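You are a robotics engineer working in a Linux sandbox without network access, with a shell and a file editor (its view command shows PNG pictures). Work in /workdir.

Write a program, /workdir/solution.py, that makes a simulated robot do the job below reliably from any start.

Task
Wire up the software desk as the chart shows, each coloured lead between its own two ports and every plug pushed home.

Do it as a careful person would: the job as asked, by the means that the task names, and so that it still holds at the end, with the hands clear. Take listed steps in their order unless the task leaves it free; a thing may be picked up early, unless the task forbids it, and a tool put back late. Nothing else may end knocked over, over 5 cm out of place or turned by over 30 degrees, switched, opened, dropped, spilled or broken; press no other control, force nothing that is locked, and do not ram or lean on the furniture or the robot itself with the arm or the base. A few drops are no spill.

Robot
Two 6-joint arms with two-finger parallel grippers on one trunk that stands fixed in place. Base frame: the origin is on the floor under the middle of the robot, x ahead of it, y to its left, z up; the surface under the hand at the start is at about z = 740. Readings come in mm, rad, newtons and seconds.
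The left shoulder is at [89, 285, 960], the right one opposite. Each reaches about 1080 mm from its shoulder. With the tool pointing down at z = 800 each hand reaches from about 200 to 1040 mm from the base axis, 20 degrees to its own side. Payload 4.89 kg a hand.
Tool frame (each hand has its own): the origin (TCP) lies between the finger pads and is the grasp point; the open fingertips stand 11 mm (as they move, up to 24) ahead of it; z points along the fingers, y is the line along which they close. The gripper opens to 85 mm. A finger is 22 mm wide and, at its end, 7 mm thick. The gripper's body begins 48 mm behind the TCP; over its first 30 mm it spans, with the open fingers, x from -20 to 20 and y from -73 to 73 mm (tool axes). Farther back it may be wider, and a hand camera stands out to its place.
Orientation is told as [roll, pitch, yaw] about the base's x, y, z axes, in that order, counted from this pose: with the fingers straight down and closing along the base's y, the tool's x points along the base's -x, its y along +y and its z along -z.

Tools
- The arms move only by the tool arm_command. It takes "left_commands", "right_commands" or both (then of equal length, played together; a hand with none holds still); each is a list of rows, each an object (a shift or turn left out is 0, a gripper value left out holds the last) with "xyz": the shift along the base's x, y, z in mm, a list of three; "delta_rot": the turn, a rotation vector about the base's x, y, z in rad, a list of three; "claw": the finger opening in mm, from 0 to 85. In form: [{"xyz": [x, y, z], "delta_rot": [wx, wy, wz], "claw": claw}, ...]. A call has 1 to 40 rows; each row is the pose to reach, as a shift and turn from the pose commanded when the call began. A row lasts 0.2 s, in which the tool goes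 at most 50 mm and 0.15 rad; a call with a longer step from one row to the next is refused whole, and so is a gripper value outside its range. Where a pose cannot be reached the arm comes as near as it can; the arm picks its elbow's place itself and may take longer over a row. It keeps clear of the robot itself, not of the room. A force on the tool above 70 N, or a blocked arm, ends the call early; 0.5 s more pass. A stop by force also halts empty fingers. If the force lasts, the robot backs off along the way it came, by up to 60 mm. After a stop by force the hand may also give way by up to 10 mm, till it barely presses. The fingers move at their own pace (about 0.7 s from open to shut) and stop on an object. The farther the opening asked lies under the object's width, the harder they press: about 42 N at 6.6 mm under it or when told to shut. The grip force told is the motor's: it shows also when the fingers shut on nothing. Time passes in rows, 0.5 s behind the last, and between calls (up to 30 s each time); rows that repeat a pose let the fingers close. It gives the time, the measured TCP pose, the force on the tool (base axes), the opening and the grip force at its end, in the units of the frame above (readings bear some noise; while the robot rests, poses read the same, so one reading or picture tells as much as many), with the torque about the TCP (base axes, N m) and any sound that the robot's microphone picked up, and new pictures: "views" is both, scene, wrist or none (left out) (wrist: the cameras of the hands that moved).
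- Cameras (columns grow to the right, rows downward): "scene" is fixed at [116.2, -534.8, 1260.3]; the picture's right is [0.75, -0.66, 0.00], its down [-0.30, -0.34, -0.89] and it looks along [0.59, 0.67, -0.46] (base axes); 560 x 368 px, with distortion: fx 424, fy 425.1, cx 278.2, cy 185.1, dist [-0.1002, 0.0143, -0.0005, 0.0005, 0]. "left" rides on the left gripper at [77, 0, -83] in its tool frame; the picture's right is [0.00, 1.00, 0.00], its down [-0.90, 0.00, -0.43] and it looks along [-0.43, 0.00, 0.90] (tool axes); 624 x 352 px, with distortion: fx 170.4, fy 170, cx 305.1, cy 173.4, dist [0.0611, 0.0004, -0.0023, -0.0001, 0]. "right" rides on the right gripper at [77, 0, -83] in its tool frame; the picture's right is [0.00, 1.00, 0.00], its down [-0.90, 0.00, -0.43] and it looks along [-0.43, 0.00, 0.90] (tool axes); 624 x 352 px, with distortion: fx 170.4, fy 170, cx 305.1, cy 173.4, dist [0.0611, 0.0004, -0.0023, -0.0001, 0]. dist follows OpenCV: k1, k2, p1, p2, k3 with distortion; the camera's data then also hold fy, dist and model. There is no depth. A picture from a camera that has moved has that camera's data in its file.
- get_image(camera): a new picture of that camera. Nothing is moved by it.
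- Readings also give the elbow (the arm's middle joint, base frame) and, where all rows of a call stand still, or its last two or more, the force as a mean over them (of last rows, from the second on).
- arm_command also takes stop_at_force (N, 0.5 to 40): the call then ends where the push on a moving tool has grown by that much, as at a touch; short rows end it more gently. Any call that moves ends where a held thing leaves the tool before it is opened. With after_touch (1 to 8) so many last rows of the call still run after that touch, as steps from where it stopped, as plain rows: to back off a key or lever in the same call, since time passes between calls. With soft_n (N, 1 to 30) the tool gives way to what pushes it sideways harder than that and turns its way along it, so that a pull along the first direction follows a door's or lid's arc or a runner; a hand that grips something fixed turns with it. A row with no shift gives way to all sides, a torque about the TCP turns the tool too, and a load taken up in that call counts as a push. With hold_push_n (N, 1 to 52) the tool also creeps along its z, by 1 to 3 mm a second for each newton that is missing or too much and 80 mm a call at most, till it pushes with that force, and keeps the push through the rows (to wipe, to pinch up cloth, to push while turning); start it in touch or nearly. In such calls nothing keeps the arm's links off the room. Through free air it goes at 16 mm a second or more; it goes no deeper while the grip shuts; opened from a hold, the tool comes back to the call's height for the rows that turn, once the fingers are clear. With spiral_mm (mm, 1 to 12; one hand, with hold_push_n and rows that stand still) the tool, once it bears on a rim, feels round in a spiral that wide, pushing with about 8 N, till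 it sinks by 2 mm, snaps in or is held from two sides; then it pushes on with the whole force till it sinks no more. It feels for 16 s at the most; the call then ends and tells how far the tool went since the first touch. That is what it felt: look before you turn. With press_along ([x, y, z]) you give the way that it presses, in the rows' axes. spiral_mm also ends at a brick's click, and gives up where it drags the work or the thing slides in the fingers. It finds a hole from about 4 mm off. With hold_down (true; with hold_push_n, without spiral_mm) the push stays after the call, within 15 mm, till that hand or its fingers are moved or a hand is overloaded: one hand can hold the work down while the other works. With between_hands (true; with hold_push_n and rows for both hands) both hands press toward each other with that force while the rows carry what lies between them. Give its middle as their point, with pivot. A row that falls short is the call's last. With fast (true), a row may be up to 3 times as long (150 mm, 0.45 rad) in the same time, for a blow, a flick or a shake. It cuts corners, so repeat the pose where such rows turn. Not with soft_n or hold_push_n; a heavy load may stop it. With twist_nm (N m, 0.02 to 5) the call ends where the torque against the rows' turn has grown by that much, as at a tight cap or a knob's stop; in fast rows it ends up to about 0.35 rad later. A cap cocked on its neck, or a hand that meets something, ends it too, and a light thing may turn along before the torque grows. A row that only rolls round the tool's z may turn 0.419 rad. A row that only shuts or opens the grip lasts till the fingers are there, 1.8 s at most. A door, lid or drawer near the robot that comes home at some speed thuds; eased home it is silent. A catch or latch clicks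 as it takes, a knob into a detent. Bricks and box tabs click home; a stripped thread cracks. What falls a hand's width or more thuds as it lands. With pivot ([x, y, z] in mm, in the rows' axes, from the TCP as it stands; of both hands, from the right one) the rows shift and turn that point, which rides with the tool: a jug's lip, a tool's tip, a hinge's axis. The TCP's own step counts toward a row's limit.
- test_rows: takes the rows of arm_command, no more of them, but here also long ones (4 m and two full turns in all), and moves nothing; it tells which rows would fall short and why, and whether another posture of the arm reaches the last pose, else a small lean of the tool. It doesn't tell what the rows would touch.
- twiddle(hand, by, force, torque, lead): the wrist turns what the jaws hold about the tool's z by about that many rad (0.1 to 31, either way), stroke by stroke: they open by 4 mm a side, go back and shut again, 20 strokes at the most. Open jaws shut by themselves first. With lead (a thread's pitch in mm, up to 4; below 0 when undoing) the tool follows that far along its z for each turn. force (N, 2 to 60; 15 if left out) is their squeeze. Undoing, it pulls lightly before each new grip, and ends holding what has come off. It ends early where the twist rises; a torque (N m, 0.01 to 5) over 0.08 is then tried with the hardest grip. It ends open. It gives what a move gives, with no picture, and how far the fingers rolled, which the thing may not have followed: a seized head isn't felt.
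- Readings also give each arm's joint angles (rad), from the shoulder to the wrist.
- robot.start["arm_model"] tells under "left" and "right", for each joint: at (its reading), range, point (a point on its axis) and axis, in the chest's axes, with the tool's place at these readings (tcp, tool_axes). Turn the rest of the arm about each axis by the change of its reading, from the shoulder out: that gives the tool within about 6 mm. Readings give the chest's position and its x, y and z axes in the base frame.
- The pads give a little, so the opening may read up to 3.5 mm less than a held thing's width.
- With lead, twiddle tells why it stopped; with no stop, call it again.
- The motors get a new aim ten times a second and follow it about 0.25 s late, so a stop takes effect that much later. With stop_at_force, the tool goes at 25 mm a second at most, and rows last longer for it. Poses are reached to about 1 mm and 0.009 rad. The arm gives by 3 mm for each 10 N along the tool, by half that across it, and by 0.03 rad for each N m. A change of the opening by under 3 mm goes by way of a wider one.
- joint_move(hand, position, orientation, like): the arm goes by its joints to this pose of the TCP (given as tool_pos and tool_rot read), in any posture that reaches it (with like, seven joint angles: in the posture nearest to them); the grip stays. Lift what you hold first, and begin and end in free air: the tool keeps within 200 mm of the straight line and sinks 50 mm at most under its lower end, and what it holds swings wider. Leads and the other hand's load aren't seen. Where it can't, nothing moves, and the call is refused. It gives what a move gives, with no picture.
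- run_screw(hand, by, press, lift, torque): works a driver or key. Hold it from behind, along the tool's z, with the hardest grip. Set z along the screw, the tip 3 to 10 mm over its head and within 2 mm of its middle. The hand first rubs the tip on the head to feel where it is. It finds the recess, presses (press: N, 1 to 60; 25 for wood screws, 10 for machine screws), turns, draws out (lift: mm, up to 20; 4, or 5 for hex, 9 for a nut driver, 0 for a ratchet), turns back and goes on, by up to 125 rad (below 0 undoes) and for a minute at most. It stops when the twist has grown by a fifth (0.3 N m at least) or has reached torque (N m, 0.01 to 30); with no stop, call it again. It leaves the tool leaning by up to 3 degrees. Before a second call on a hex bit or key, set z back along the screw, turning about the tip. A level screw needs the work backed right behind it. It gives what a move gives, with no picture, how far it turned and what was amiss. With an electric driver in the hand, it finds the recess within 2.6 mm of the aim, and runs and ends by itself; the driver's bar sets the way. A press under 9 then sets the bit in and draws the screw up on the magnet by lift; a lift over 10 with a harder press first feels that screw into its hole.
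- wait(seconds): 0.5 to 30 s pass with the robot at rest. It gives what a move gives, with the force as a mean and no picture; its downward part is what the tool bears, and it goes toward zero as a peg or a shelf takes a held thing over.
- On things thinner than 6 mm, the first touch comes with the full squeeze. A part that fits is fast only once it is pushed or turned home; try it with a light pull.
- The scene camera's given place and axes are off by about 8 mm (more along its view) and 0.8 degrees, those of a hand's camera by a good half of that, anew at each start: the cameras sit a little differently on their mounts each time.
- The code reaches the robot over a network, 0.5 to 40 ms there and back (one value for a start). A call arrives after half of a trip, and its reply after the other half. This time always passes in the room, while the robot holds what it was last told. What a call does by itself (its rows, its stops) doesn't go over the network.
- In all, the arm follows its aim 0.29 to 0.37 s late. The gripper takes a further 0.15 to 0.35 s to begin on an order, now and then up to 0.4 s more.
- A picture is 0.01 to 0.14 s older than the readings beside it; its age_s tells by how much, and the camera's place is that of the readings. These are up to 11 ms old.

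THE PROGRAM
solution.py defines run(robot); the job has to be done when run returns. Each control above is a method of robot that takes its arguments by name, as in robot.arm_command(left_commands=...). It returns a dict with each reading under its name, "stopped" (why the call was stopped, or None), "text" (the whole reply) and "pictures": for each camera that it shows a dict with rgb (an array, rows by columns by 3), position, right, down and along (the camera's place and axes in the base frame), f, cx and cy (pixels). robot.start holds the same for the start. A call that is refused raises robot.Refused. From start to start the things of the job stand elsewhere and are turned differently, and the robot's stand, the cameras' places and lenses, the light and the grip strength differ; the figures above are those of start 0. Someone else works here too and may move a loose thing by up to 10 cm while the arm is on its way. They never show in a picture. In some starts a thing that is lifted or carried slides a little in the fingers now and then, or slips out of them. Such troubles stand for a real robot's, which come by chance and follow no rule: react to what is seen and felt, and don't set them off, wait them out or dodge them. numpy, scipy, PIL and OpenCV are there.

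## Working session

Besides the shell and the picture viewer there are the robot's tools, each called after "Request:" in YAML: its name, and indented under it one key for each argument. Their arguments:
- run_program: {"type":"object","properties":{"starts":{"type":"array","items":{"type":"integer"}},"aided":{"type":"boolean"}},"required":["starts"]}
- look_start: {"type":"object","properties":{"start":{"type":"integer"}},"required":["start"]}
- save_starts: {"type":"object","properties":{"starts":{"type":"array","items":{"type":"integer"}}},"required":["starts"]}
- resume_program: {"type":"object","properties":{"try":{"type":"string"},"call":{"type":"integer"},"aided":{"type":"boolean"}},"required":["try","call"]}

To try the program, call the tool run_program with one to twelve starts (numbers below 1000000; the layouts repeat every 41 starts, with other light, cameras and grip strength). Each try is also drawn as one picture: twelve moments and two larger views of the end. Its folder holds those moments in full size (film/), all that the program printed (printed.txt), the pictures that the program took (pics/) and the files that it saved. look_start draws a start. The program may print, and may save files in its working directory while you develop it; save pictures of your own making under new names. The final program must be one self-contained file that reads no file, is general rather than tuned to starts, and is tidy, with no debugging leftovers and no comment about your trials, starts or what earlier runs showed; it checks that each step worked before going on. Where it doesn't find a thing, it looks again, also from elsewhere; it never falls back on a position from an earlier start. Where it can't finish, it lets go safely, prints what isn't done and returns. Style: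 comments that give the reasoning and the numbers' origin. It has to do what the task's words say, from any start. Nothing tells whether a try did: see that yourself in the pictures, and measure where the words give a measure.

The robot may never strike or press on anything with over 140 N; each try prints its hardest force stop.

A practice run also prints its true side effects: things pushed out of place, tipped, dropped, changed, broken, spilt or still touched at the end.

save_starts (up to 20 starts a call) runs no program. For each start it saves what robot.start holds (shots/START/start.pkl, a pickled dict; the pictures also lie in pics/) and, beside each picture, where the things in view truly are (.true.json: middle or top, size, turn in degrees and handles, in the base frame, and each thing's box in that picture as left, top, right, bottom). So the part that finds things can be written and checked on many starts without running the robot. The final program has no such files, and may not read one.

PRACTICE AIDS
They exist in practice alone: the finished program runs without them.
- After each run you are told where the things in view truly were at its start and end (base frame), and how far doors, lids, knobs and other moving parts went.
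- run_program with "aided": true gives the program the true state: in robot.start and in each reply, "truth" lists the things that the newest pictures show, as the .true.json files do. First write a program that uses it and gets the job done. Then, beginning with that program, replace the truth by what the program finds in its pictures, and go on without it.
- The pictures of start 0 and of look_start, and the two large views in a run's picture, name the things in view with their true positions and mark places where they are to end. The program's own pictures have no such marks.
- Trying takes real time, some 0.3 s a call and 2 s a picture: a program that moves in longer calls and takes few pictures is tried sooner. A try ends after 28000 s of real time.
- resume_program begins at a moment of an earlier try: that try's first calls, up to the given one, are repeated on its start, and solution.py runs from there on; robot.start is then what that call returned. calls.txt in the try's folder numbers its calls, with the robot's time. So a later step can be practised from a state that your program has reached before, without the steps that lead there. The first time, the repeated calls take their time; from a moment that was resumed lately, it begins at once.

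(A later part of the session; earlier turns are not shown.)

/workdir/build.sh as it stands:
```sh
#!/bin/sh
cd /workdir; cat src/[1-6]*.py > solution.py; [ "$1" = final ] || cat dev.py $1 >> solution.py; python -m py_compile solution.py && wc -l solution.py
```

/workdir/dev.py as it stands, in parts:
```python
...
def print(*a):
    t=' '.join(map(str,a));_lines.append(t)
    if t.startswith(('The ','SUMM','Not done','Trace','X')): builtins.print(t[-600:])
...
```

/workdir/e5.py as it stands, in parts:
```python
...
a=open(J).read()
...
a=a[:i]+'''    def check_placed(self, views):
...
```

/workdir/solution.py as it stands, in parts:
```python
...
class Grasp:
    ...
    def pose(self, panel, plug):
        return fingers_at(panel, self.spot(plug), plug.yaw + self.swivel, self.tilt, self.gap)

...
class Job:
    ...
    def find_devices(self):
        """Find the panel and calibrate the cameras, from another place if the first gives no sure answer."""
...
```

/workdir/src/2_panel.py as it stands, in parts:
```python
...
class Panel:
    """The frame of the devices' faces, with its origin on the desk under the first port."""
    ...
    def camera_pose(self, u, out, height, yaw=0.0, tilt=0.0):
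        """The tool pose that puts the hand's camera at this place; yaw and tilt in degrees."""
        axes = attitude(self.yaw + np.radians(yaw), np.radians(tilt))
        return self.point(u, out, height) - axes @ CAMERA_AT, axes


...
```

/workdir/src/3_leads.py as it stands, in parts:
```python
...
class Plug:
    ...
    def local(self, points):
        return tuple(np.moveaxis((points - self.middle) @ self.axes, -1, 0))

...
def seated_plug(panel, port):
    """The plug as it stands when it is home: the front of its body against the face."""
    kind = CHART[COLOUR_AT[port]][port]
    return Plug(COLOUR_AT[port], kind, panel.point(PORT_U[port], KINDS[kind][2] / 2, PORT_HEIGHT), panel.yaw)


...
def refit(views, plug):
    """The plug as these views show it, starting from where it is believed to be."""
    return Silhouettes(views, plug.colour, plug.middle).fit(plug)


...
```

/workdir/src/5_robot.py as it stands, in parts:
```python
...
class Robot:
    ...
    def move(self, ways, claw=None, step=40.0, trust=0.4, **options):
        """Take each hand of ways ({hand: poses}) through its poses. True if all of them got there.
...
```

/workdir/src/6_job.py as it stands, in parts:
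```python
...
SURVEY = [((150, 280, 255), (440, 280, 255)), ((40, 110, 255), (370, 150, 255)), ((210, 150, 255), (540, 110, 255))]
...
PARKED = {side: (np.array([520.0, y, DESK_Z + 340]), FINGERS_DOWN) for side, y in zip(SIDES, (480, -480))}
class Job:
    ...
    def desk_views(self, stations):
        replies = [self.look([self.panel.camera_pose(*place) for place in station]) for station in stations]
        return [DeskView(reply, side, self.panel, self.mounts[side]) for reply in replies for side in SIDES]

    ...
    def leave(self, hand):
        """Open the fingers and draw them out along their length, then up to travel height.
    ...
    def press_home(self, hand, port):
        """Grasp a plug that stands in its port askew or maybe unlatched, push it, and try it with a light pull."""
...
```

View /workdir/v/a.png

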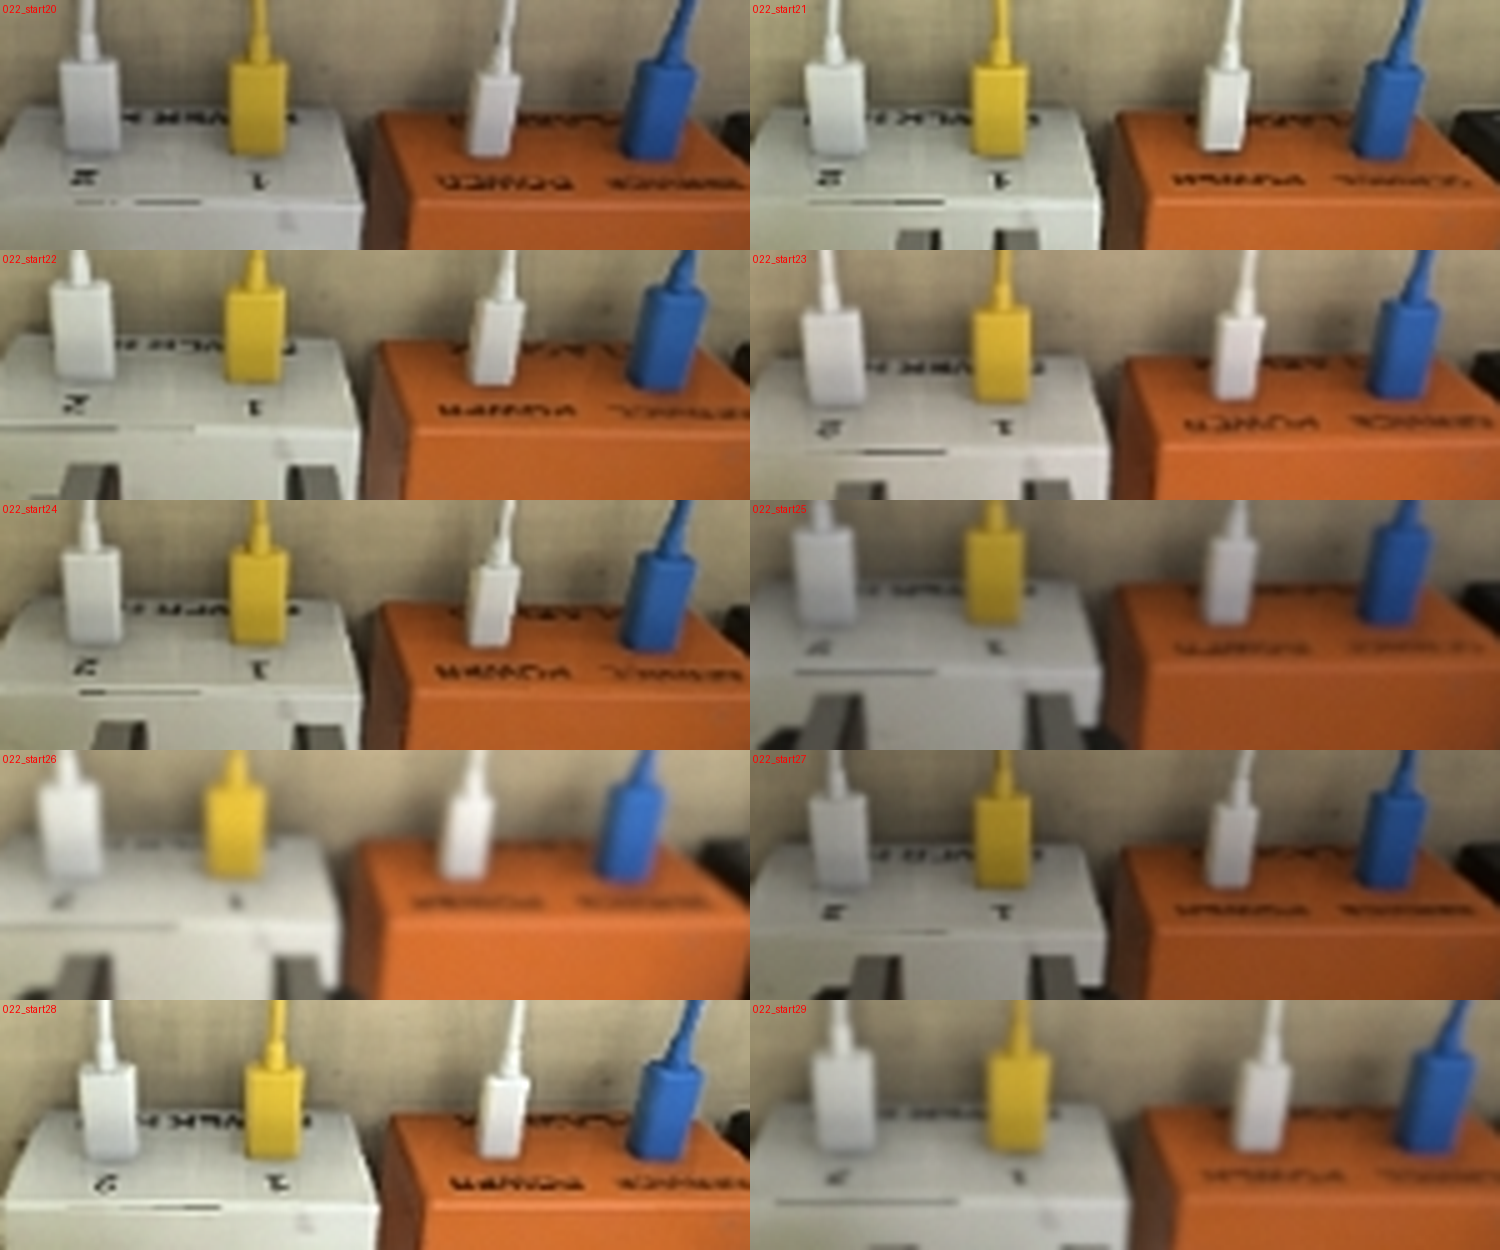

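```bash
cd /workdir && ls runs/022_start21/pics/*_right.png | tail -45 | xargs -n1 basename | tr '\n' ' '; cat dev.py | head -120
```

```text
049_right.png 070_right.png 071_right.png 073_right.png 093_right.png 094_right.png 095_right.png 119_right.png 120_right.png 121_right.png 124_right.png 139_right.png 140_right.png 141_right.png 144_right.png 162_right.png 163_right.png 164_right.png 166_right.png 181_right.png 183_right.png 184_right.png 200_right.png 201_right.png 202_right.png 220_right.png 221_right.png 222_right.png 239_right.png 240_right.png 241_right.png 262_right.png 263_right.png 264_right.png 288_right.png 289_right.png 290_right.png 306_right.png 307_right.png 308_right.png 311_right.png 318_right.png 319_right.png 320_right.png 321_right.png 

# ================= DEV ONLY =================
import pickle, time, traceback, builtins
_lines=[]
def print(*a):
    t=' '.join(map(str,a));_lines.append(t)
    if t.startswith(('The ','SUMM','Not done','Trace','X')): builtins.print(t[-600:])
class _Spy:
    def __init__(s, robot):
        s.r=robot; s.start=robot.start; s.Refused=robot.Refused; s.log=[]; s.n=0
    def arm_command(s, **a):
        r=s.r.arm_command(**a); s.n+=1
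        q={k:v for k,v in r.items() if k!='pictures'}
        q['pictures']={c:{**p,'rgb':cv2.imencode('.png',np.asarray(p['rgb']))[1]} for c,p in r['pictures'].items()}
        q['args']=a; q['n']=s.n; s.log.append(q)
        ex=[l for l in r['text'].split('\n') if l.startswith(('heard','stopped','the left tool','the right tool','row ')) or 'short' in l]
        ex=[l.replace('; the commanded pose is now the measured one','').replace('it sank and bears again, or is held from two sides','sank') for l in ex]
        if ex: print('     #%d'%s.n,' | '.join(ex)[:260])
        return r
def _wrap(cls,name,after):
    f=getattr(cls,name)
    def g(self,*a,**k):
        r=f(self,*a,**k); after(self,r,*a,**k); return r
    setattr(cls,name,g)
def _loc(j,p): return '(%d,%d,%d)'%tuple(np.round(j.panel.local(p)))
_rounds=[]
def _sv(j,r):
    _rounds.append((j.robot.robot.n,set(j.placed),{k:(p.colour,p.kind,p.middle,p.yaw,p.on_edge,p.dip) for k,p in r.loose.items()}))
    print('#%d r%d t=%d seated'%(j.robot.robot.n,len(_rounds)-1,j.robot.reply['clock']),sorted(j.placed),'loose',' '.join('%d:%.2f'%(k,p.fit) for k,p in r.loose.items()))
_wrap(Job,'survey',_sv)
_c=Job.connect
def _connect(j,hand,ob,port,g,next_in=None):
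    plug=ob.loose[port]
    print('  connect' if next_in is None else '  ASIDE for %d:'%next_in,port,plug.colour,hand.side,_loc(j,plug.middle),'yaw %d %s| gap %.1f sweep %s back %.1f tilt %d sw %d open %d cost %.1f'%(np.degrees(plug.yaw),'EDGE'*plug.on_edge+('DIP%d'%np.degrees(plug.dip))*bool(abs(plug.dip)>.02),g.gap,None if g.sweep is None else g.sweep[:2].round(),g.back,round(np.degrees(g.tilt)),round(np.degrees(g.swivel)),g.opening,g.cost))
    return _c(j,hand,ob,port,g,next_in)
Job.connect=_connect
_wrap(Job,'take',lambda j,r,h,pose,w,s:print('    take #%d'%j.robot.robot.n,r,'off',np.round(h.place-pose[0],1),'w',h.width,'F',j.robot.reply[h.side+'_wrist_force']))
_wrap(Job,'tow',lambda j,r,h,p,a,b:print('  TOW',p,_loc(j,a[0]),_loc(j,b[0]),r))
_wrap(Job,'part',lambda j,r,h,p,a:print('  PART',p,_loc(j,a[0]),r))
_wrap(Job,'unplug',lambda j,r,h,o,p,b:print('  UNPLUG',p,'for',b,r))
_wrap(Job,'press_home',lambda j,r,h,p:print('  PRESS',p,r))
_wrap(Job,'insert',lambda j,r,h,plug,port,ready:print('    insert #%d'%j.robot.robot.n,r,'past home',np.round(h.place-ready[0]-(plug.tip+5)*j.panel.inward,1),'w',h.width))
_wrap(Job,'find_devices',lambda j,r:print('panel',j.panel.pose.round(3) if j.panel else None))
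_run=run
def run(robot):
    spy=_Spy(robot); jobs=[]
    init=Job.__init__
    def keep(self,r): init(self,r); jobs.append(self)
    Job.__init__=keep
    t=time.time()
    try: _run(spy)
    except Exception: print(traceback.format_exc())
    finally:
        Job.__init__=init
        j=jobs[0]
        print('SUMMARY seated %d tries %s tows %d pops %d clock %d real %d cpu %d'%(len(j.latched),{k:v for k,v in j.tries.items() if v>1},len(j.touched),j.robot.heard.count('pop'),j.robot.reply['clock'],time.time()-t,time.process_time()))
        open('dev.txt','w').write('\n'.join(_lines)+'\n')
        pickle.dump((spy.log,j.panel.pose if j.panel else None,j.mounts,_rounds),open('log.pkl','wb'))
```

```bash
cd /workdir && cat src/3_leads.py
```

```text
# ---------------------------------------------------------------------------------------------------
# Seeing plugs and cables
# ---------------------------------------------------------------------------------------------------
SURE_FIT, LEAST_FIT = 0.8, 0.55  # a plug in full view fits its outline to 0.9; bare cable to under 0.5


class DeskView(View):
    """A view of the desk, with a map (0 to 1) of each lead's colour and of where the view can be used."""

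    def __init__(self, reply, side, panel, mount):
        super().__init__(reply, side)
        self.sight = rays = self.mount(mount).rays()
        down = np.minimum(rays[..., 2], -1e-3)
        u, out, _ = panel.local(self.place + rays * ((panel.desk_z - self.place[2]) / down)[..., None])
        # The devices and the gripper share colours with the leads, and very slanted rays show little.
        usable = (out > 1) & (abs(rays @ panel.along) < -1.2 * down)
        usable[FINGER_ROW:] = False
        self.usable = usable.astype(np.float32)
        self.wood = usable & (u > DESK_U[0]) & (u < DESK_U[1]) & (out < DESK_OUT)

        # Dividing by the wood's own colour takes out the light and the camera's cast.
        image = cv2.GaussianBlur(self.rgb.astype(np.float32), (0, 0), 0.6)
        image /= np.median(image[self.wood if self.wood.any() else usable], axis=0)
        r, g, b = np.moveaxis(image, -1, 0)
        # The local brightness, so that the arm's soft shadow counts neither as black nor against white.
        shade = cv2.medianBlur(np.uint8(np.clip(image.max(-1) * 128, 0, 255)), 41)
        shade = np.clip(shade / np.float32(128), 0.6, 1.3)
        # Each ramp runs from just above what wood gives to what the middle of a cable gives.
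        maps = {"red": ramp((r - np.maximum(g, b)) / (r + 0.1), 0.08, 0.5),
                "green": ramp((g - np.maximum(r, b)) / (g + 0.1), 0.04, 0.34),
                "blue": ramp((b - r) / (b + 0.1), 0.2, 0.6),
                "yellow": np.minimum(ramp((np.minimum(r, g) - b) / (g + 0.1), 0.08, 0.5),
                                     ramp(r / (g + 0.01), 0.5, 0.9))}
        # Against wood any grey is bluish (0.25 on the blue map), so only strong colours rule out black or
        # white. That also tells the grey gloss on a black plug from a shadow, which keeps the wood's hue.
        coloured = np.max(list(maps.values()), axis=0)
        lightness = np.max([r, g, 0.7 * b], axis=0) / shade - 0.13 * ramp((b - r) / (b + 0.01), 0.1, 0.25)
        maps["black"] = ramp(lightness, 0.64, 0.38) * ramp(coloured, 0.65, 0.3)
        # White is brighter and bluer than wood; so is the blurred rim of a blue lead.
        rim = np.ones((3, 3), np.uint8)
        maps["white"] = (np.minimum(ramp(b / shade, 1.0, 1.3), ramp(b - r, 0, 0.16))
                         * ramp(cv2.dilate(maps["blue"], rim), 0.8, 0.25))
        self.maps = {colour: m.astype(np.float32) for colour, m in maps.items()}
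        # Where another lead shows, this one may lie hidden under it: such pixels carry no weight.
        self.weights = {}
        for colour, own in self.maps.items():
            others = cv2.dilate(np.max([m for name, m in self.maps.items() if name != colour], axis=0), rim)
            self.weights[colour] = self.usable * np.maximum(own, ramp(others, 0.8, 0.1))
        self.weights["black"][(u > GROOVE_U[0]) & (u < GROOVE_U[1])] = 0

    def blank(self, plug):
        """Take a seated plug out of its colour's map, so that it isn't mistaken for the lead's other end."""
        outline = cv2.convexHull(np.int32(self.project(plug.edges(behind=SLEEVE / 2, margin=1.5)).round()))
        for images in (self.maps, self.weights):
            cv2.fillConvexPoly(images[plug.colour], outline, 0)

    def pixel_size(self, points):
        return np.linalg.norm(points - self.place, axis=-1) / self.picture["f"]


def sample_all(views, points, colour):
    """The colour's map and its weight at a grid of points, each stacked over the views."""
    return np.array([view.sample(points, [view.maps[colour], view.weights[colour]]) for view in views]).swapaxes(0, 1)


class Plug:
    """A plug, told by the middle of its body, the heading of its tip and how far that dips. It may lie on its edge."""

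    def __init__(self, colour, kind, middle, yaw, on_edge=False, dip=0.0):
        self.colour, self.kind, self.on_edge, self.dip, self.fit = colour, kind, on_edge, dip, 0.0
        self.middle, self.yaw = np.array(middle, float), (yaw + np.pi) % (2 * np.pi) - np.pi
        self.ahead, self.left = heading(yaw), heading(yaw + np.pi / 2)
        self.axes = np.array([np.cos(dip) * self.ahead - np.sin(dip) * UP, self.left,
                              np.sin(dip) * self.ahead + np.cos(dip) * UP]).T
        self.width, self.height, self.length, self.tip = KINDS[kind]
        if on_edge:
            self.width, self.height = self.height, self.width

    def moved(self, shift, turn=0.0, dip=0.0):
        return Plug(self.colour, self.kind, self.middle + shift, self.yaw + turn, self.on_edge, self.dip + dip)

    def point(self, along, across=0.0, up=0.0):
        return self.middle + np.stack(np.broadcast_arrays(along, across, up), -1) @ self.axes.T

    def local(self, points):
        return tuple(np.moveaxis((points - self.middle) @ self.axes, -1, 0))

    def lowest(self):
        """The height of what it rests on: an end of the body, or the tip of 3.6 mm."""
        slope, half = np.sin(self.dip), self.length / 2
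        return self.middle[2] - max(half * abs(slope) + self.height / 2, (half + self.tip) * slope + 3.6 / 2)

    def edges(self, behind=0.0, margin=0.0):
        """Points along the four long edges of the body, carried on for behind and grown by margin."""
        sides = np.array([-0.5, 0.5])
        return self.point(*np.ix_(np.linspace(self.length / 2 + margin, -self.length / 2 - behind - margin, 8),
                                  sides * (self.width + 2 * margin), sides * self.height)).reshape(-1, 3)


def seated_plug(panel, port):
    """The plug as it stands when it is home: the front of its body against the face."""
    kind = CHART[COLOUR_AT[port]][port]
    return Plug(COLOUR_AT[port], kind, panel.point(PORT_U[port], KINDS[kind][2] / 2, PORT_HEIGHT), panel.yaw)


class Silhouettes:
    """What the three sharpest views show of one colour round a point, to fit a plug's outline to."""

    def __init__(self, views, colour, around):
        x, y = np.meshgrid(*[np.arange(-42, 42.1, 1.25)] * 2)
        points = around + np.dstack([x, y, 0 * x])
        views = [view for view in views if view.sample(points, [view.usable])[0].mean() > 0.25] or views
        columns = []
        for view in sorted(views, key=lambda view: view.pixel_size(around))[:3]:
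            seen, weight = view.sample(points, [view.maps[colour], view.weights[colour]])
            slope = (points - view.place) / (around[2] - view.place[2])
            blur = np.full(x.shape, max(1.0, 1.3 * view.pixel_size(around)))
            columns.append(np.dstack([points, slope, seen, weight, blur]).reshape(-1, 9))
        self.samples = np.concatenate(columns)  # a row for each line of sight
        self.dip_spread = 0.3 if len(columns) > 1 else 0.01  # one view cannot tell a dip

    @staticmethod
    def outside(samples, plug):
        """How far each line of sight passes outside body, sleeve and cable, and how far behind the body."""
        start, slope = (samples[:, :3] - plug.middle) @ plug.axes, samples[:, 3:6] @ plug.axes
        slope /= slope[:, 2:]
        x, y, _ = (start - start[:, 2:] * slope).T
        # The body is cut at three heights, a little inside its blurred edges.
        body = np.min([np.maximum(abs(x + dz * slope[:, 0]) - plug.length / 2,
                                  abs(y + dz * slope[:, 1]) - plug.width / 2 + 0.5)
                       for dz in (1 - plug.height / 2, 0, plug.height / 2 - 1)], axis=0)
        behind = -x - plug.length / 2
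        radius = np.interp(behind, [0, SLEEVE, SLEEVE + 1], [3.0, 2.5, CABLE / 2]) * np.hypot(1, slope[:, 1])
        return np.minimum(body, np.maximum(abs(y) - radius, -behind)), behind

    def near(self, plug, beside=None):
        """The samples on the plug and in a margin round it, as far back as its cable is surely straight.

        The margin is widest ahead, where a lead must end: that tells a plug from two cables side by side.
        What the plug beside explains carries no weight.
        """
        outside, behind = self.outside(self.samples, plug)
        samples = self.samples[(outside < np.where(behind < -plug.length, 14, 6)) & (behind < SLEEVE + 8)]
        if beside:
            samples[:, 7] *= 1 - self.drawn(samples, beside)
        return samples

    def drawn(self, samples, plug):
        return ramp(self.outside(samples, plug)[0] / samples[:, 8], 1, -1)

    def score(self, plug, beside=None):
        """Nearly 1 for a perfect match; what is hidden or out of view is no evidence and costs a little."""
        samples = self.near(plug, beside)
        drawn, seen, weight = self.drawn(samples, plug), samples[:, 6], samples[:, 7]
        area, shown = np.sum(drawn ** 2) + 1, np.sum(weight * drawn ** 2)
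        doubt = 0.03 * area
        return 1 - (np.sum(weight * (drawn - seen) ** 2) + doubt) / (shown + doubt) - 0.15 * (1 - shown / area)

    def fit(self, start, beside=None):
        """The best plug near the plug start, whose height and dip are held lightly."""
        plug = start
        for _ in range(2):
            samples = self.near(plug, beside)

            def misses(change):
                trial = plug.moved(change[:3], *change[3:])
                priors = 0.7 * (trial.lowest() - start.lowest()), (trial.dip - start.dip) / self.dip_spread
                return np.append(samples[:, 7] * (self.drawn(samples, trial) - samples[:, 6]), priors)

            fit = least_squares(misses, np.zeros(5), x_scale=[1, 1, 1, 0.1, 0.1], max_nfev=15, xtol=1e-3, ftol=1e-3)
            plug = plug.moved(fit.x[:3], *fit.x[3:])
        plug.fit = self.score(plug, beside)
        return plug

    def fit_either_way(self, start, beside=None):
        """The same with the tip at either end. Plugs seldom point at the robot, so that has to fit better by 0.1."""
        return max((self.fit(start.moved(0, turn), beside) for turn in (0, np.pi)),
                   key=lambda plug: plug.fit + 0.05 * np.cos(plug.yaw))

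    def fit_pair(self, one, other):
        """Two plugs close together make one blob: set them side by side on it and fit each beside the other."""
        starts = [[plug.moved(way * (plug.width / 2 + 1) * heading(yaw + np.pi / 2), yaw - plug.yaw)
                   for plug, way in ((one, side), (other, -side))]
                  for yaw, side in product(np.radians(np.arange(0, 360, 15)), (1, -1)[:1 + (one.kind != other.kind)])]
        pairs = []
        for a, b in sorted(starts, key=lambda pair: -self.score(*pair) - self.score(*pair[::-1]))[:4]:
            for _ in range(2):
                a = self.fit(a, b)
                b = self.fit(b, a)
            pairs.append([a, b])
        return max(pairs, key=lambda pair: min(plug.fit for plug in pair))


def refit(views, plug):
    """The plug as these views show it, starting from where it is believed to be."""
    return Silhouettes(views, plug.colour, plug.middle).fit(plug)


def resting(panel, plug):
    """The plug without the noise in its lift off the desk (2 mm) and in its dip (4 degrees)."""
    rested = plug.moved(0, 0, -plug.dip * ramp(abs(plug.dip), 0.1, 0.06))
    lift = rested.lowest() - panel.desk_z
    rested = rested.moved(-lift * UP * (lift < 2))
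    rested.fit = plug.fit
    return rested


def plug_candidates(views, panel, colour, kinds):
    """Fit the kinds wherever the colour lies thicker on the desk than a cable, but is no mat."""
    u, out = np.meshgrid(np.arange(DESK_U[0] - 60, DESK_U[1] + 60, 1.5), np.arange(4, DESK_OUT, 1.5))
    points = panel.point(u, out, 5)
    foreign = ramp(np.maximum(DESK_U[0] - u, u - DESK_U[1]), 5, 20)  # on a neighbouring desk: less likely ours
    seen, weight = sample_all(views, points, colour)
    mean = (seen * weight).sum(0) / (weight.sum(0) + 0.1)
    # Blurred by 6 mm, a cable leaves 0.27 and the slimmest plug 0.5.
    thick = cv2.GaussianBlur(mean, (0, 0), 4.0) * (cv2.blur(mean, (33, 33)) < 0.45)
    peaks = np.argwhere((thick == ndimage.maximum_filter(thick, 13)) & (thick > 0.31))
    candidates = []
    for peak in sorted(map(tuple, peaks), key=lambda peak: foreign[peak] - thick[peak])[:7]:
        silhouettes, lying, fits = Silhouettes(views, colour, points[peak]), {}, []
        for kind in sorted(set(kinds)):
            width, height = KINDS[kind][:2]
            flat = Plug(colour, kind, panel.point(u[peak], out[peak], height / 2), 0.0)
            lying[kind] = max((flat.moved(0, yaw) for yaw in np.radians(np.arange(0, 360, 15))), key=silhouettes.score)
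            fits.append(silhouettes.fit_either_way(lying[kind]))
            if width != height and fits[-1].fit < 0.9:
                middle = np.append(fits[-1].middle[:2], panel.desk_z + width / 2)
                fits.append(silhouettes.fit(Plug(colour, kind, middle, fits[-1].yaw, on_edge=True)))
                fits[-1].fit -= 0.04  # plugs seldom come to lie so
        best = max(plug.fit for plug in fits)
        fits = [plug for plug in fits if plug.fit > best - 0.06]  # the rest is clearly the wrong kind
        if len(kinds) == 2 and best < LEAST_FIT + 0.1 and thick[peak] > 0.55 and not foreign[peak]:
            fits += silhouettes.fit_pair(lying[kinds[0]], lying[kinds[1]])
        for plug in fits:
            plug.fit -= 0.2 * foreign[peak]
        candidates += fits
    return candidates


def one_lead(a, b):
    """Whether two plugs can be the ends of one lead: not in the same place, nor farther apart than it is long."""
    along, across, up = a.local(b.middle)
    same = abs(along) < a.length / 2 and abs(across) < (a.width + b.width) / 2 - 2.5 and abs(up) < 15
    return not same and np.hypot(along, across) < LEAD


def crossed(left, right):
    """Whether the left plug's cable comes from the right of the other's, seen along the way the plugs point."""
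    return (left.point(-40) - right.point(-40)) @ (left.left + right.left) < 0


def likeliest_ends(panel, colour, ports, candidates):
    """The candidates that best serve as the plugs for these open ports of one lead, as {port: plug}."""
    seated = [seated_plug(panel, port) for port in CHART[colour] if port not in ports]
    best, best_fit = {}, 0.0
    for choice in permutations(candidates + [None] * len(ports), len(ports)):
        found = {port: plug for port, plug in zip(ports, choice) if plug}
        plugs = list(found.values())
        if any(plug.kind != CHART[colour][port] for port, plug in found.items()):
            continue
        if len(plugs + seated) == 2 and not one_lead(*plugs, *seated):
            continue
        # Of two like plugs the left one goes to the left port, so that the lead isn't crossed.
        if len(plugs) == 2 and plugs[0].kind == plugs[1].kind and crossed(*plugs):
            continue
        fit = sum(plug.fit ** 4 for plug in plugs)  # so that one sure plug outweighs two doubtful ones
        if fit > best_fit:
            best, best_fit = found, fit
    return best


def find_loose_plugs(views, panel, colour, ports):
    """The plugs for these open ports of one lead, as {port: plug}. One with no trace is left out."""
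    candidates = [plug for plug in plug_candidates(views, panel, colour, [CHART[colour][port] for port in ports])
                  if plug.fit > 0.1 and panel.local(plug.middle)[1] < DESK_OUT]
    found = likeliest_ends(panel, colour, ports, candidates)
    pair = list(found.values())
    if len(pair) == 2 and np.linalg.norm(pair[0].middle - pair[1].middle) < 40:
        # Each lies in the margin that the other's outline wants bare, and may have turned its fit round.
        for k in (0, 1):
            pair[k] = Silhouettes(views, colour, pair[k].middle).fit_either_way(pair[k], pair[1 - k])
        found = likeliest_ends(panel, colour, ports, candidates + pair)
    return {port: resting(panel, plug) for port, plug in found.items()}


def long_pieces(points):
    """The points that hang together over more than a plug's length, which glints and dark edges don't."""
    if not len(points):
        return points
    piece = connected_components(cdist(points[:, :2], points[:, :2]) < 9)[1]  # 9 mm bridge a crossing
    extent = np.array([np.linalg.norm(np.ptp(points[piece == k, :2], axis=0)) for k in range(piece.max() + 1)])
    return points[(extent[piece] > 50) | (np.bincount(piece)[piece] > 40)]


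def find_cables(views, panel):
    """For each colour the points of its lead, one for each 2 x 2 mm of desk that it lies on or arches over.

    A pixel of a lead is put at the height along its line of sight at which the other views agree best.
    Each part of the desk is taken from the nearest view.
    """
    heights = np.arange(CABLE / 2, PORT_HEIGHT + 6, 2.0)
    cables = {}
    for colour in CHART:
        cells = {}
        for view in views:
            rays = view.sight[(view.maps[colour] > 0.45) & view.wood]
            if not len(rays):
                continue
            points = view.place + rays[:, None] * ((panel.desk_z + heights - view.place[2]) / rays[:, 2:])[..., None]
            seen, weight = sample_all([other for other in views if other is not view] or views, points, colour)
            agreed = ((seen * weight).sum(0) + 0.1) / (weight.sum(0) + 0.3) - 0.004 * heights  # in doubt, low
            points = points[np.arange(len(points)), agreed.argmax(1)][agreed.max(1) > 0.25]
            nearest = np.min([np.where(other.shows(points), other.pixel_size(points), np.inf) for other in views], 0)
            for point in points[view.pixel_size(points) < 1.03 * nearest]:
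                cells[tuple(point[:2] // 2)] = point
        points = np.reshape(list(cells.values()), (-1, 3))
        cables[colour] = long_pieces(points) if colour in ("black", "white") else points
    return cables


def follow_cable(plug, points, length=LEAD, step=6.0):
    """Places along the plug's cable and the heading toward the plug at each, from the end of the sleeve on."""
    place, yaw, unseen = plug.point(-plug.length / 2 - SLEEVE), plug.yaw, 0
    trail = [(place, yaw)]
    for _ in range(int(length / step)):
        q = points - place
        back, aside = -q @ heading(yaw), q @ heading(yaw + np.pi / 2)
        # The cable goes on within a cone of about 27 degrees, and at much the same height.
        ahead = (back > step / 2) & (back < 2.5 * step) & (abs(aside) < 3 + 0.5 * back)
        ahead &= abs(q[:, 2]) < 10 + 2 * unseen
        unseen = 0 if ahead.sum() > 2 else unseen + 1
        if unseen > 5:  # it may be hidden or blurred over a plug's length
            break
        if not unseen:
            yaw -= np.arctan2(aside[ahead].mean(), back[ahead].mean())
            place = place + 0.5 * np.median(q[ahead, 2]) * UP
        place = place - step * heading(yaw)
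        if not unseen:
            trail.append((place, yaw))
    return trail


def mend_cables(cables, plugs):
    """Follow the leads from their plugs, to fill their gaps and to tell them from shadows and glints."""
    mended = {}
    for colour, points in cables.items():
        ends = [plug for plug in plugs if plug.colour == colour]
        trails = [[place for place, _ in follow_cable(end, points)] for end in ends]
        course = np.concatenate([np.zeros((0, 3))] + [np.linspace(a, b, int(np.linalg.norm(b - a)))
                                                      for trail in trails for a, b in zip(trail, trail[1:])])
        if colour in ("black", "white"):  # off its course, what runs along another lead is that one's shadow or gloss
            others = np.concatenate([theirs for name, theirs in cables.items() if name != colour])
            own = np.concatenate([course] + [end.edges() for end in ends])
            points = points[(distance_to(points, own) < 7) | (distance_to(points, others) > 9)]
        gaps = course[distance_to(course, points) > 4]
        mended[colour] = np.concatenate([points, gaps[np.unique(gaps // 1.5, axis=0, return_index=True)[1]]])
    return mended


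def hidden_plug(port, other_end, cables):
    """A stand-in for a plug that can't be seen: where its cable, followed from the other end, goes out of sight."""
    colour = COLOUR_AT[port]
    trail = follow_cable(other_end, cables[colour])
    if len(trail) < 15:
        return None
    place, yaw = trail[-1]
    return Plug(colour, CHART[colour][port], place - 25 * heading(yaw), yaw + np.pi)
```

```bash
cd /workdir && python - <<'EOF'
from PIL import Image, ImageDraw
import numpy as np
d='runs/022_start21/pics/'
ims=[]
for n,box in (('184',(330,148,405,198)),('202',(330,148,405,198)),('222',(330,148,405,198)),('241',(330,148,405,198)),('264',(330,148,405,198)),('290',(330,148,405,198)),('308',(330,148,405,198)),('320',(330,148,405,198)),('311',(245,110,365,190))):
    im=Image.open(d+n+'_right.png').convert('RGB').crop(box).resize((525,350),Image.LANCZOS); ImageDraw.Draw(im).text((3,3),n,fill=(255,0,0)); ims.append(np.array(im))
Image.fromarray(np.vstack([np.hstack(ims[i:i+3]) for i in (0,3,6)])).save('v/a.png')
EOF
cat mkexp.py | head -30; cat exp.py | head -40
```

```text
# mkexp.py RUN:round,RUN:round [body.py] : solution.py that resumes with that round's knowledge and runs body(job)
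import sys,pickle,subprocess,numpy as np
states={}
for item in sys.argv[1].split(','):
    run,i=item.split(':');log,pose,m,rounds=pickle.load(open(f'runs/{run}/log.pkl','rb'));n,seated,_=rounds[int(i)]
    states[log[n-1]['clock']]=(np.array(pose).tolist(),{k:v.tolist() for k,v in m.items()},sorted(seated));print(run,'call',n)
body=open(sys.argv[2]).read() if len(sys.argv)>2 else 'def body(j): j.wire_up(); j.finish()\n'
open('exp.py','w').write(f'''
{body}
def _run(robot):
    states={states};pose,m,seated=states[min(states,key=lambda t:abs(t-robot.start['clock']))]
    j=Job(robot);j.panel=Panel(*pose);j.mounts={{k:np.array(v) for k,v in m.items()}}
    j.placed=set(seated);j.latched=set(j.placed);j.find_devices=lambda:True
    body(j)
''')
subprocess.call(['./build.sh','exp.py'])

def body(j): j.wire_up(); j.finish()

def _run(robot):
    states={523.6: ([880.0620857513206, 187.7078293411965, 739.8608700751673, -0.00035465608449360874], {'left': [1.8838771260944553, -0.6158825684748989, 3.1160062198357688, -0.0018125998179902923, -0.004170068627379309, 0.005502436044113163], 'right': [2.2788800373433875, -2.3498300733109554, -7.502065839018961, -0.007907826734081571, 0.007712659421010861, 0.00032044930777317716]}, [0, 1, 2, 3, 4, 7, 8, 10, 11]), 525.8: ([829.3836412282321, 237.4693848347381, 740.0490509933164, 0.00023395957289318642], {'left': [1.7255604708159902, -0.5657106289112487, -5.158597127273603, -0.0023121042201164543, 0.004046294050854459, -0.008937221584741193], 'right': [0.14155980590266992, 2.513549673438342, -1.0059706057648643, -0.0030201874802341924, 0.006652649760006954, 0.0030173418765523374]}, [0, 1, 2, 3, 4, 7, 8, 9, 10, 11]), 645.2: ([779.787769124323, 237.61735755376674, 740.106348153088, -0.0010454241360036], {'left': [-1.0877157702538378, 1.3685248000988242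, 1.5274839983473367, -0.0037268582513746372, 0.0022825506838817125, 0.00838631794133382], 'right': [1.1651671875244587, 3.603815417984841, -0.6944375970310307, -0.0029901384329832858, 0.001365030651828916, -0.0010514695211005546]}, [0, 1, 2, 3, 4, 7, 8, 10, 11]), 500.6: ([779.5693691668112, 337.46387442614764, 740.2794874521404, 9.409091358995052e-05], {'left': [1.0509514225704488, -1.707270517058188, 1.2017410331967298, 0.004514535777529702, -0.011978261378961479, -0.0008254790088419844], 'right': [2.094602793851342, 3.262994113810065, 8.730250645487288, 0.004538141895865877, -0.002150584733096056, 0.00799629500635799]}, [0, 1, 2, 3, 4, 5, 6, 7, 9, 10])};pose,m,seated=states[min(states,key=lambda t:abs(t-robot.start['clock']))]
    j=Job(robot);j.panel=Panel(*pose);j.mounts={k:np.array(v) for k,v in m.items()}
    j.placed=set(seated);j.latched=set(j.placed);j.find_devices=lambda:True
    body(j)
```

View /workdir/v/a.png

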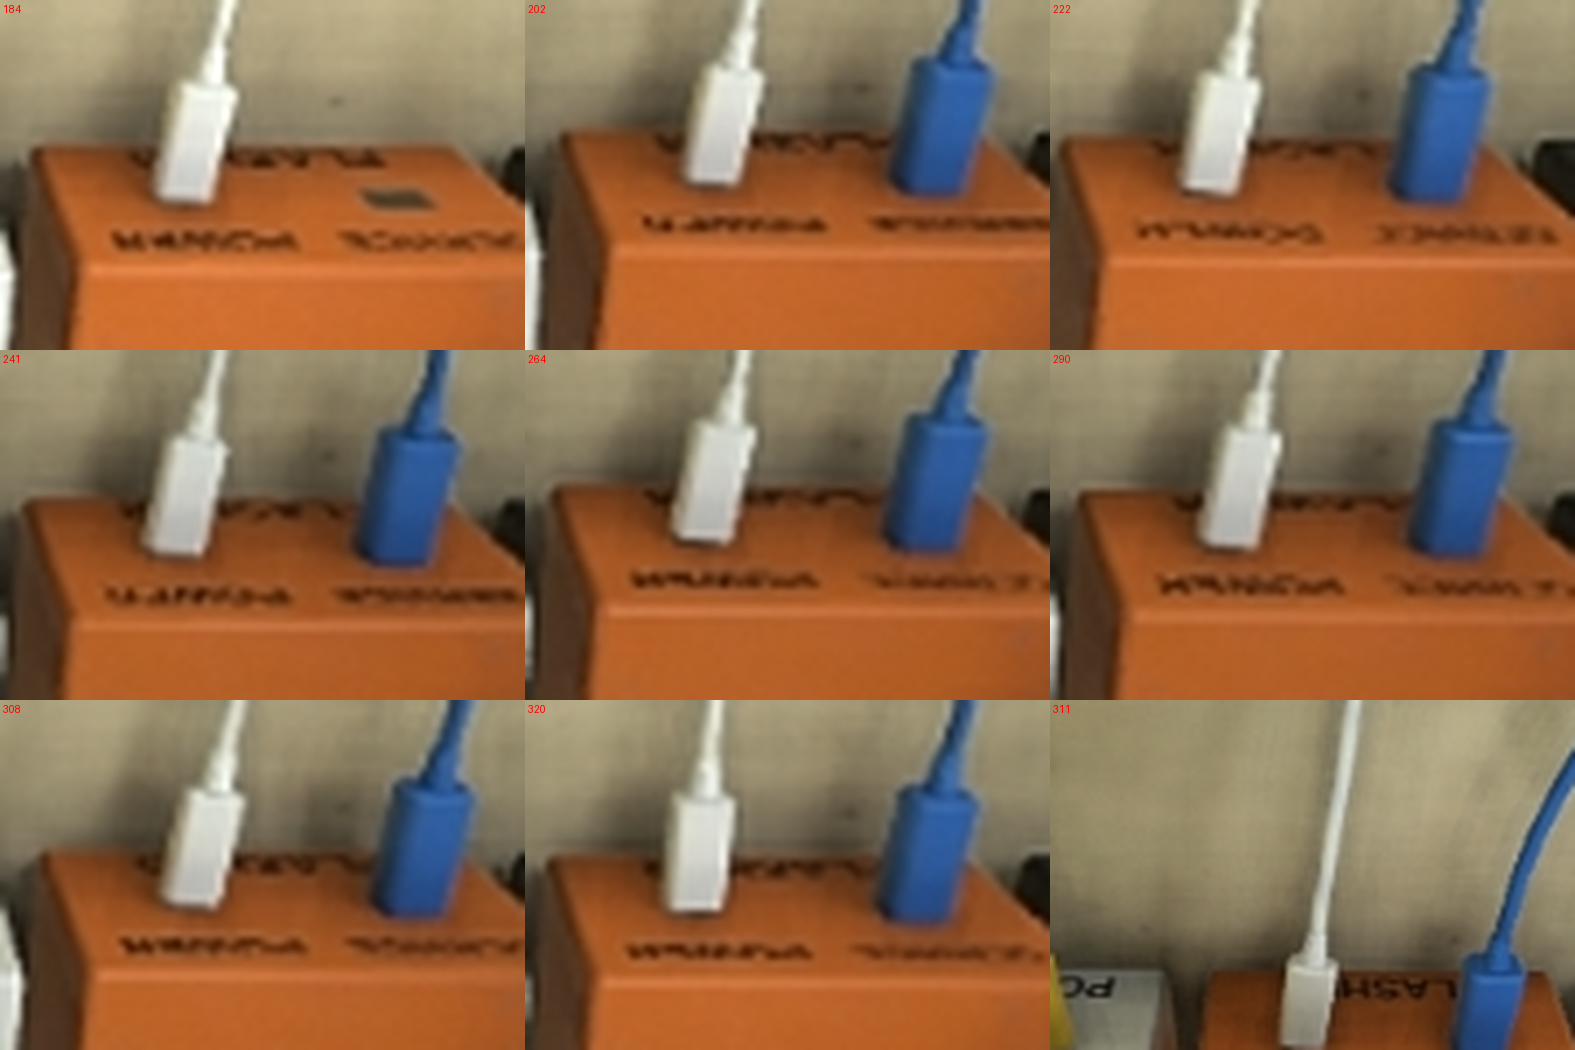

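```bash
cd /workdir && cp solution.py old/solution_022.py && grep -B3 "PRESS 9" runs/02[01]_start*/dev.txt | grep -v FORCE | grep "take\|PRESS" | cut -c1-150 | head -40; grep -h -B6 "PRESS 9" runs/02[01]_start*/dev.txt | grep take | head -30
cat > exp.py <<'EOF'
def _run(robot):
    j=Job(robot); j.find_devices()
    builtins.print('X',j.panel.pose.tolist(),{k:v.round(5).tolist() for k,v in j.mounts.items()})
EOF
./build.sh exp.py
```

```text
runs/021_start100/dev.txt:  PRESS 9 None
runs/021_start87/dev.txt-    take #147 True off [-0.6 -0.3  0.6] w 0.0 F [-1.2, -0.1, 0.4]
runs/021_start87/dev.txt:  PRESS 9 the fingers did not close on it at its port
runs/021_start87/dev.txt-    take #157 True off [ 0.2  1.1 -0.8] w 11.5 F [0.2, 0.4, -0.3]
runs/021_start87/dev.txt:  PRESS 9 None
runs/021_start88/dev.txt:  PRESS 9 None
runs/021_start91/dev.txt:  PRESS 9 None
    take #416 True off [ 0.8 -0.5 -0.7] w 12.0 F [-0.3, 1.6, 0.5]
    take #147 True off [-0.6 -0.3  0.6] w 0.0 F [-1.2, -0.1, 0.4]
    take #157 True off [ 0.2  1.1 -0.8] w 11.5 F [0.2, 0.4, -0.3]
    take #284 True off [-0.8  0.4 -0.2] w 12.1 F [-0.4, -0.4, -0.7]
    take #320 True off [ 0.6 -0.   0.6] w 12.0 F [-0.3, -0.7, -0.1]
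1703 solution.py
```

Request:
resume_program:
  try: "022_start21"
  call: 1

```text
start 21: the program ran to its end; ended at 19 s after 5 calls; force stops 0; side effects: none; picture: runs/023_start21/film.png
truly, at the start (base frame, mm): red patch lead middle [626.0, 325.0, 743.0]; red banana plug middle [746.0, 288.0, 745.0], turned -117.0 degrees; red banana plug middle [726.0, 249.0, 745.0], turned -117.0 degrees; black patch lead middle [632.0, 484.0, 743.0]; black banana plug middle [757.0, 464.0, 745.0], turned -113.0 degrees; black banana plug middle [740.0, 423.0, 745.0], turned -113.0 degrees; blue patch lead middle [536.0, 65.0, 743.0]; blue network plug middle [646.0, 123.0, 745.0], turned -72.0 degrees; blue network plug middle [658.0, 82.0, 745.0], turned -74.0 degrees; green patch lead middle [588.0, 160.0, 742.0]; green audio plug middle [702.0, 209.0, 744.0], turned -77.0 degrees; green audio plug middle [711.0, 166.0, 744.0], turned -77.0 degrees; yellow patch lead middle [632.0, -115.0, 742.0]; yellow barrel plug middle [753.0, -127.0, 745.0], turned -106.0 degrees; yellow usb plug middle [741.0, -169.0, 744.0], turned -106.0 degrees; white patch lead middle [644.0, 8.0, 742.0]
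truly, at the end (base frame, mm): red patch lead middle [626.0, 325.0, 743.0]; red banana plug middle [746.0, 288.0, 745.0], turned -117.0 degrees; red banana plug middle [726.0, 249.0, 745.0], turned -117.0 degrees; black patch lead middle [632.0, 484.0, 743.0]; black banana plug middle [757.0, 464.0, 745.0], turned -113.0 degrees; black banana plug middle [740.0, 423.0, 745.0], turned -113.0 degrees; blue patch lead middle [536.0, 65.0, 743.0]; blue network plug middle [646.0, 123.0, 745.0], turned -72.0 degrees; blue network plug middle [658.0, 82.0, 745.0], turned -74.0 degrees; green patch lead middle [588.0, 160.0, 742.0]; green audio plug middle [702.0, 209.0, 744.0], turned -77.0 degrees; green audio plug middle [711.0, 166.0, 744.0], turned -77.0 degrees; yellow patch lead middle [632.0, -115.0, 742.0]; yellow barrel plug middle [753.0, -127.0, 745.0], turned -106.0 degrees; yellow usb plug middle [741.0, -169.0, 744.0], turned -106.0 degrees; white patch lead middle [644.0, 8.0, 742.0]
X [779.606432741963, 437.6610952951304, 740.1832194616375, 0.0005581185333513678] {'left': [0.84169, -1.46425, -2.19388, -0.00774, -0.00021, 0.00062], 'right': [0.58758, -0.93309, -6.59771, -0.00753, 0.01044, -0.00373]}
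SUMMARY seated 0 tries {} tows 0 pops 0 clock 18 real 22 cpu 10
```

```bash
cd /workdir && cat > exp.py <<'EOF'
def _run(robot):
    j=Job(robot); j.panel=Panel(779.606432741963, 437.6610952951304, 740.1832194616375, 0.0005581185333513678)
    j.mounts={k:np.array(v) for k,v in {'left': [0.84169, -1.46425, -2.19388, -0.00774, -0.00021, 0.00062], 'right': [0.58758, -0.93309, -6.59771, -0.00753, 0.01044, -0.00373]}.items()}
    j.placed=set(range(12)); j.latched=set(j.placed)
    views=j.desk_views(SURVEY)
    for port in (8,9,10,11):
        home=seated_plug(j.panel,port); p=refit(views,home)
        builtins.print('X fit',port,round(p.fit,2),np.round(home.local(p.middle),1),np.degrees([p.yaw-home.yaw,p.dip]).round(1))
    h=j.hands[1]
    j.robot.move({j.hands[0]:[PARKED['left']]})
    # close side looks
    j.robot.move({h:[j.panel.camera_pose(463,75,150,0,0)]},views='wrist',claw=85)
    j.robot.move({h:[j.panel.camera_pose(463,15,175,0,-20)]},views='wrist')
    j.robot.move({h:[j.panel.camera_pose(463,150,255,0,0)]})
    r=j.press_home(h,9)
    builtins.print('X',r,h.width,j.robot.heard)
    j.leave(h)
    builtins.print('X',j.robot.heard)
    for l in _lines: builtins.print('X',l)
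EOF
./build.sh exp.py
```

```text
1719 solution.py
```

Request:
resume_program:
  try: "022_start21"
  call: 279

```text
start 21: the program ran to its end; ended at 911 s after 15 calls; force stops 0; side effects: none; picture: runs/024_start21/film.png
truly, at the start (base frame, mm): red patch lead middle [626.0, 325.0, 743.0]; red banana plug middle [746.0, 288.0, 745.0], turned -117.0 degrees; red banana plug middle [726.0, 249.0, 745.0], turned -117.0 degrees; black patch lead middle [632.0, 484.0, 743.0]; black banana plug middle [757.0, 464.0, 745.0], turned -113.0 degrees; black banana plug middle [740.0, 423.0, 745.0], turned -113.0 degrees; blue patch lead middle [536.0, 65.0, 743.0]; blue network plug middle [646.0, 123.0, 745.0], turned -72.0 degrees; blue network plug middle [658.0, 82.0, 745.0], turned -74.0 degrees; green patch lead middle [588.0, 160.0, 742.0]; green audio plug middle [702.0, 209.0, 744.0], turned -77.0 degrees; green audio plug middle [711.0, 166.0, 744.0], turned -77.0 degrees; yellow patch lead middle [632.0, -115.0, 742.0]; yellow barrel plug middle [753.0, -127.0, 745.0], turned -106.0 degrees; yellow usb plug middle [741.0, -169.0, 744.0], turned -106.0 degrees; white patch lead middle [644.0, 8.0, 742.0]
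truly, at the end (base frame, mm): red patch lead middle [653.0, 372.0, 758.0]; red banana plug middle [772.0, 437.0, 772.0], turned -90.0 degrees; red banana plug middle [772.0, 323.0, 772.0], turned -90.0 degrees; black patch lead middle [655.0, 352.0, 756.0]; black banana plug middle [772.0, 391.0, 772.0], turned -90.0 degrees; black banana plug middle [772.0, 279.0, 772.0], turned -90.0 degrees; blue patch lead middle [665.0, 127.0, 758.0]; blue network plug middle [773.0, 235.0, 772.0], turned -90.0 degrees; blue network plug middle [773.0, 20.0, 772.0], turned -90.0 degrees; green patch lead middle [653.0, 162.0, 756.0]; green audio plug middle [773.0, 191.0, 772.0], turned -90.0 degrees; green audio plug middle [773.0, 129.0, 772.0], turned -90.0 degrees; yellow patch lead middle [662.0, -19.0, 757.0]; yellow barrel plug middle [771.0, 85.0, 772.0], turned -90.0 degrees; yellow usb plug middle [771.0, -93.0, 772.0], turned -90.0 degrees; white patch lead middle [656.0, -56.0, 750.0]
X fit 8 0.8 [ 0.9 -0.9  0.3] [-1.5  0.6]
X fit 9 -0.14 [ 12.  -14.3   1.1] [-30.8  -4.9]
X fit 10 0.82 [-0.  -0.3 -0.7] [ 0.2 -0. ]
X fit 11 0.8 [ 1.2 -0.1 -0. ] [-1.2  0.4]
X the fingers did not close on it at its port 0.0 []
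X []
X     take #13 True off [-1.2  0.7  0.2] w 0.0 F [0.4, 0.1, -0.6]
X   PRESS 9 the fingers did not close on it at its port
SUMMARY seated 12 tries {} tows 0 pops 0 clock 911 real 22 cpu 3
```

```bash
cd /workdir && ls runs/024_start21/pics runs/024_start21/film; head -5 runs/024_start21/calls.txt; python - <<'EOF'
from PIL import Image, ImageDraw
import numpy as np, glob
fs=sorted(glob.glob('runs/024_start21/pics/*_right.png'))
fs=['runs/022_start21/pics/321_right.png']+fs
ims=[]
for f in fs[:9]:
    im=Image.open(f).convert('RGB'); ImageDraw.Draw(im).text((3,3),f[5:],fill=(255,0,0)); ims.append(np.array(im))
while len(ims)%3: ims.append(ims[0]*0)
Image.fromarray(np.vstack([np.hstack(ims[i:i+3]) for i in range(0,len(ims),3)])).save('v/a.png')
EOF
```

```text
runs/024_start21/film:
00_0s.png
01_49s.png
02_78s.png
03_123s.png
04_175s.png
05_232s.png
06_298s.png
07_384s.png
08_476s.png
09_591s.png
10_740s.png
11_911s.png

runs/024_start21/pics:
323_left.json
323_left.png
323_right.json
323_right.png
324_left.json
324_left.png
324_right.json
324_right.png
325_left.json
325_left.png
325_right.json
325_right.png
326_left.json
326_left.png
326_right.json
326_right.png
328_right.json
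328_right.png
329_right.json
329_right.png
332_right.json
332_right.png
1 2.3 s arm_command
2 10.4 s arm_command
3 12.3 s arm_command
4 15.1 s arm_command
5 17.4 s arm_command
```

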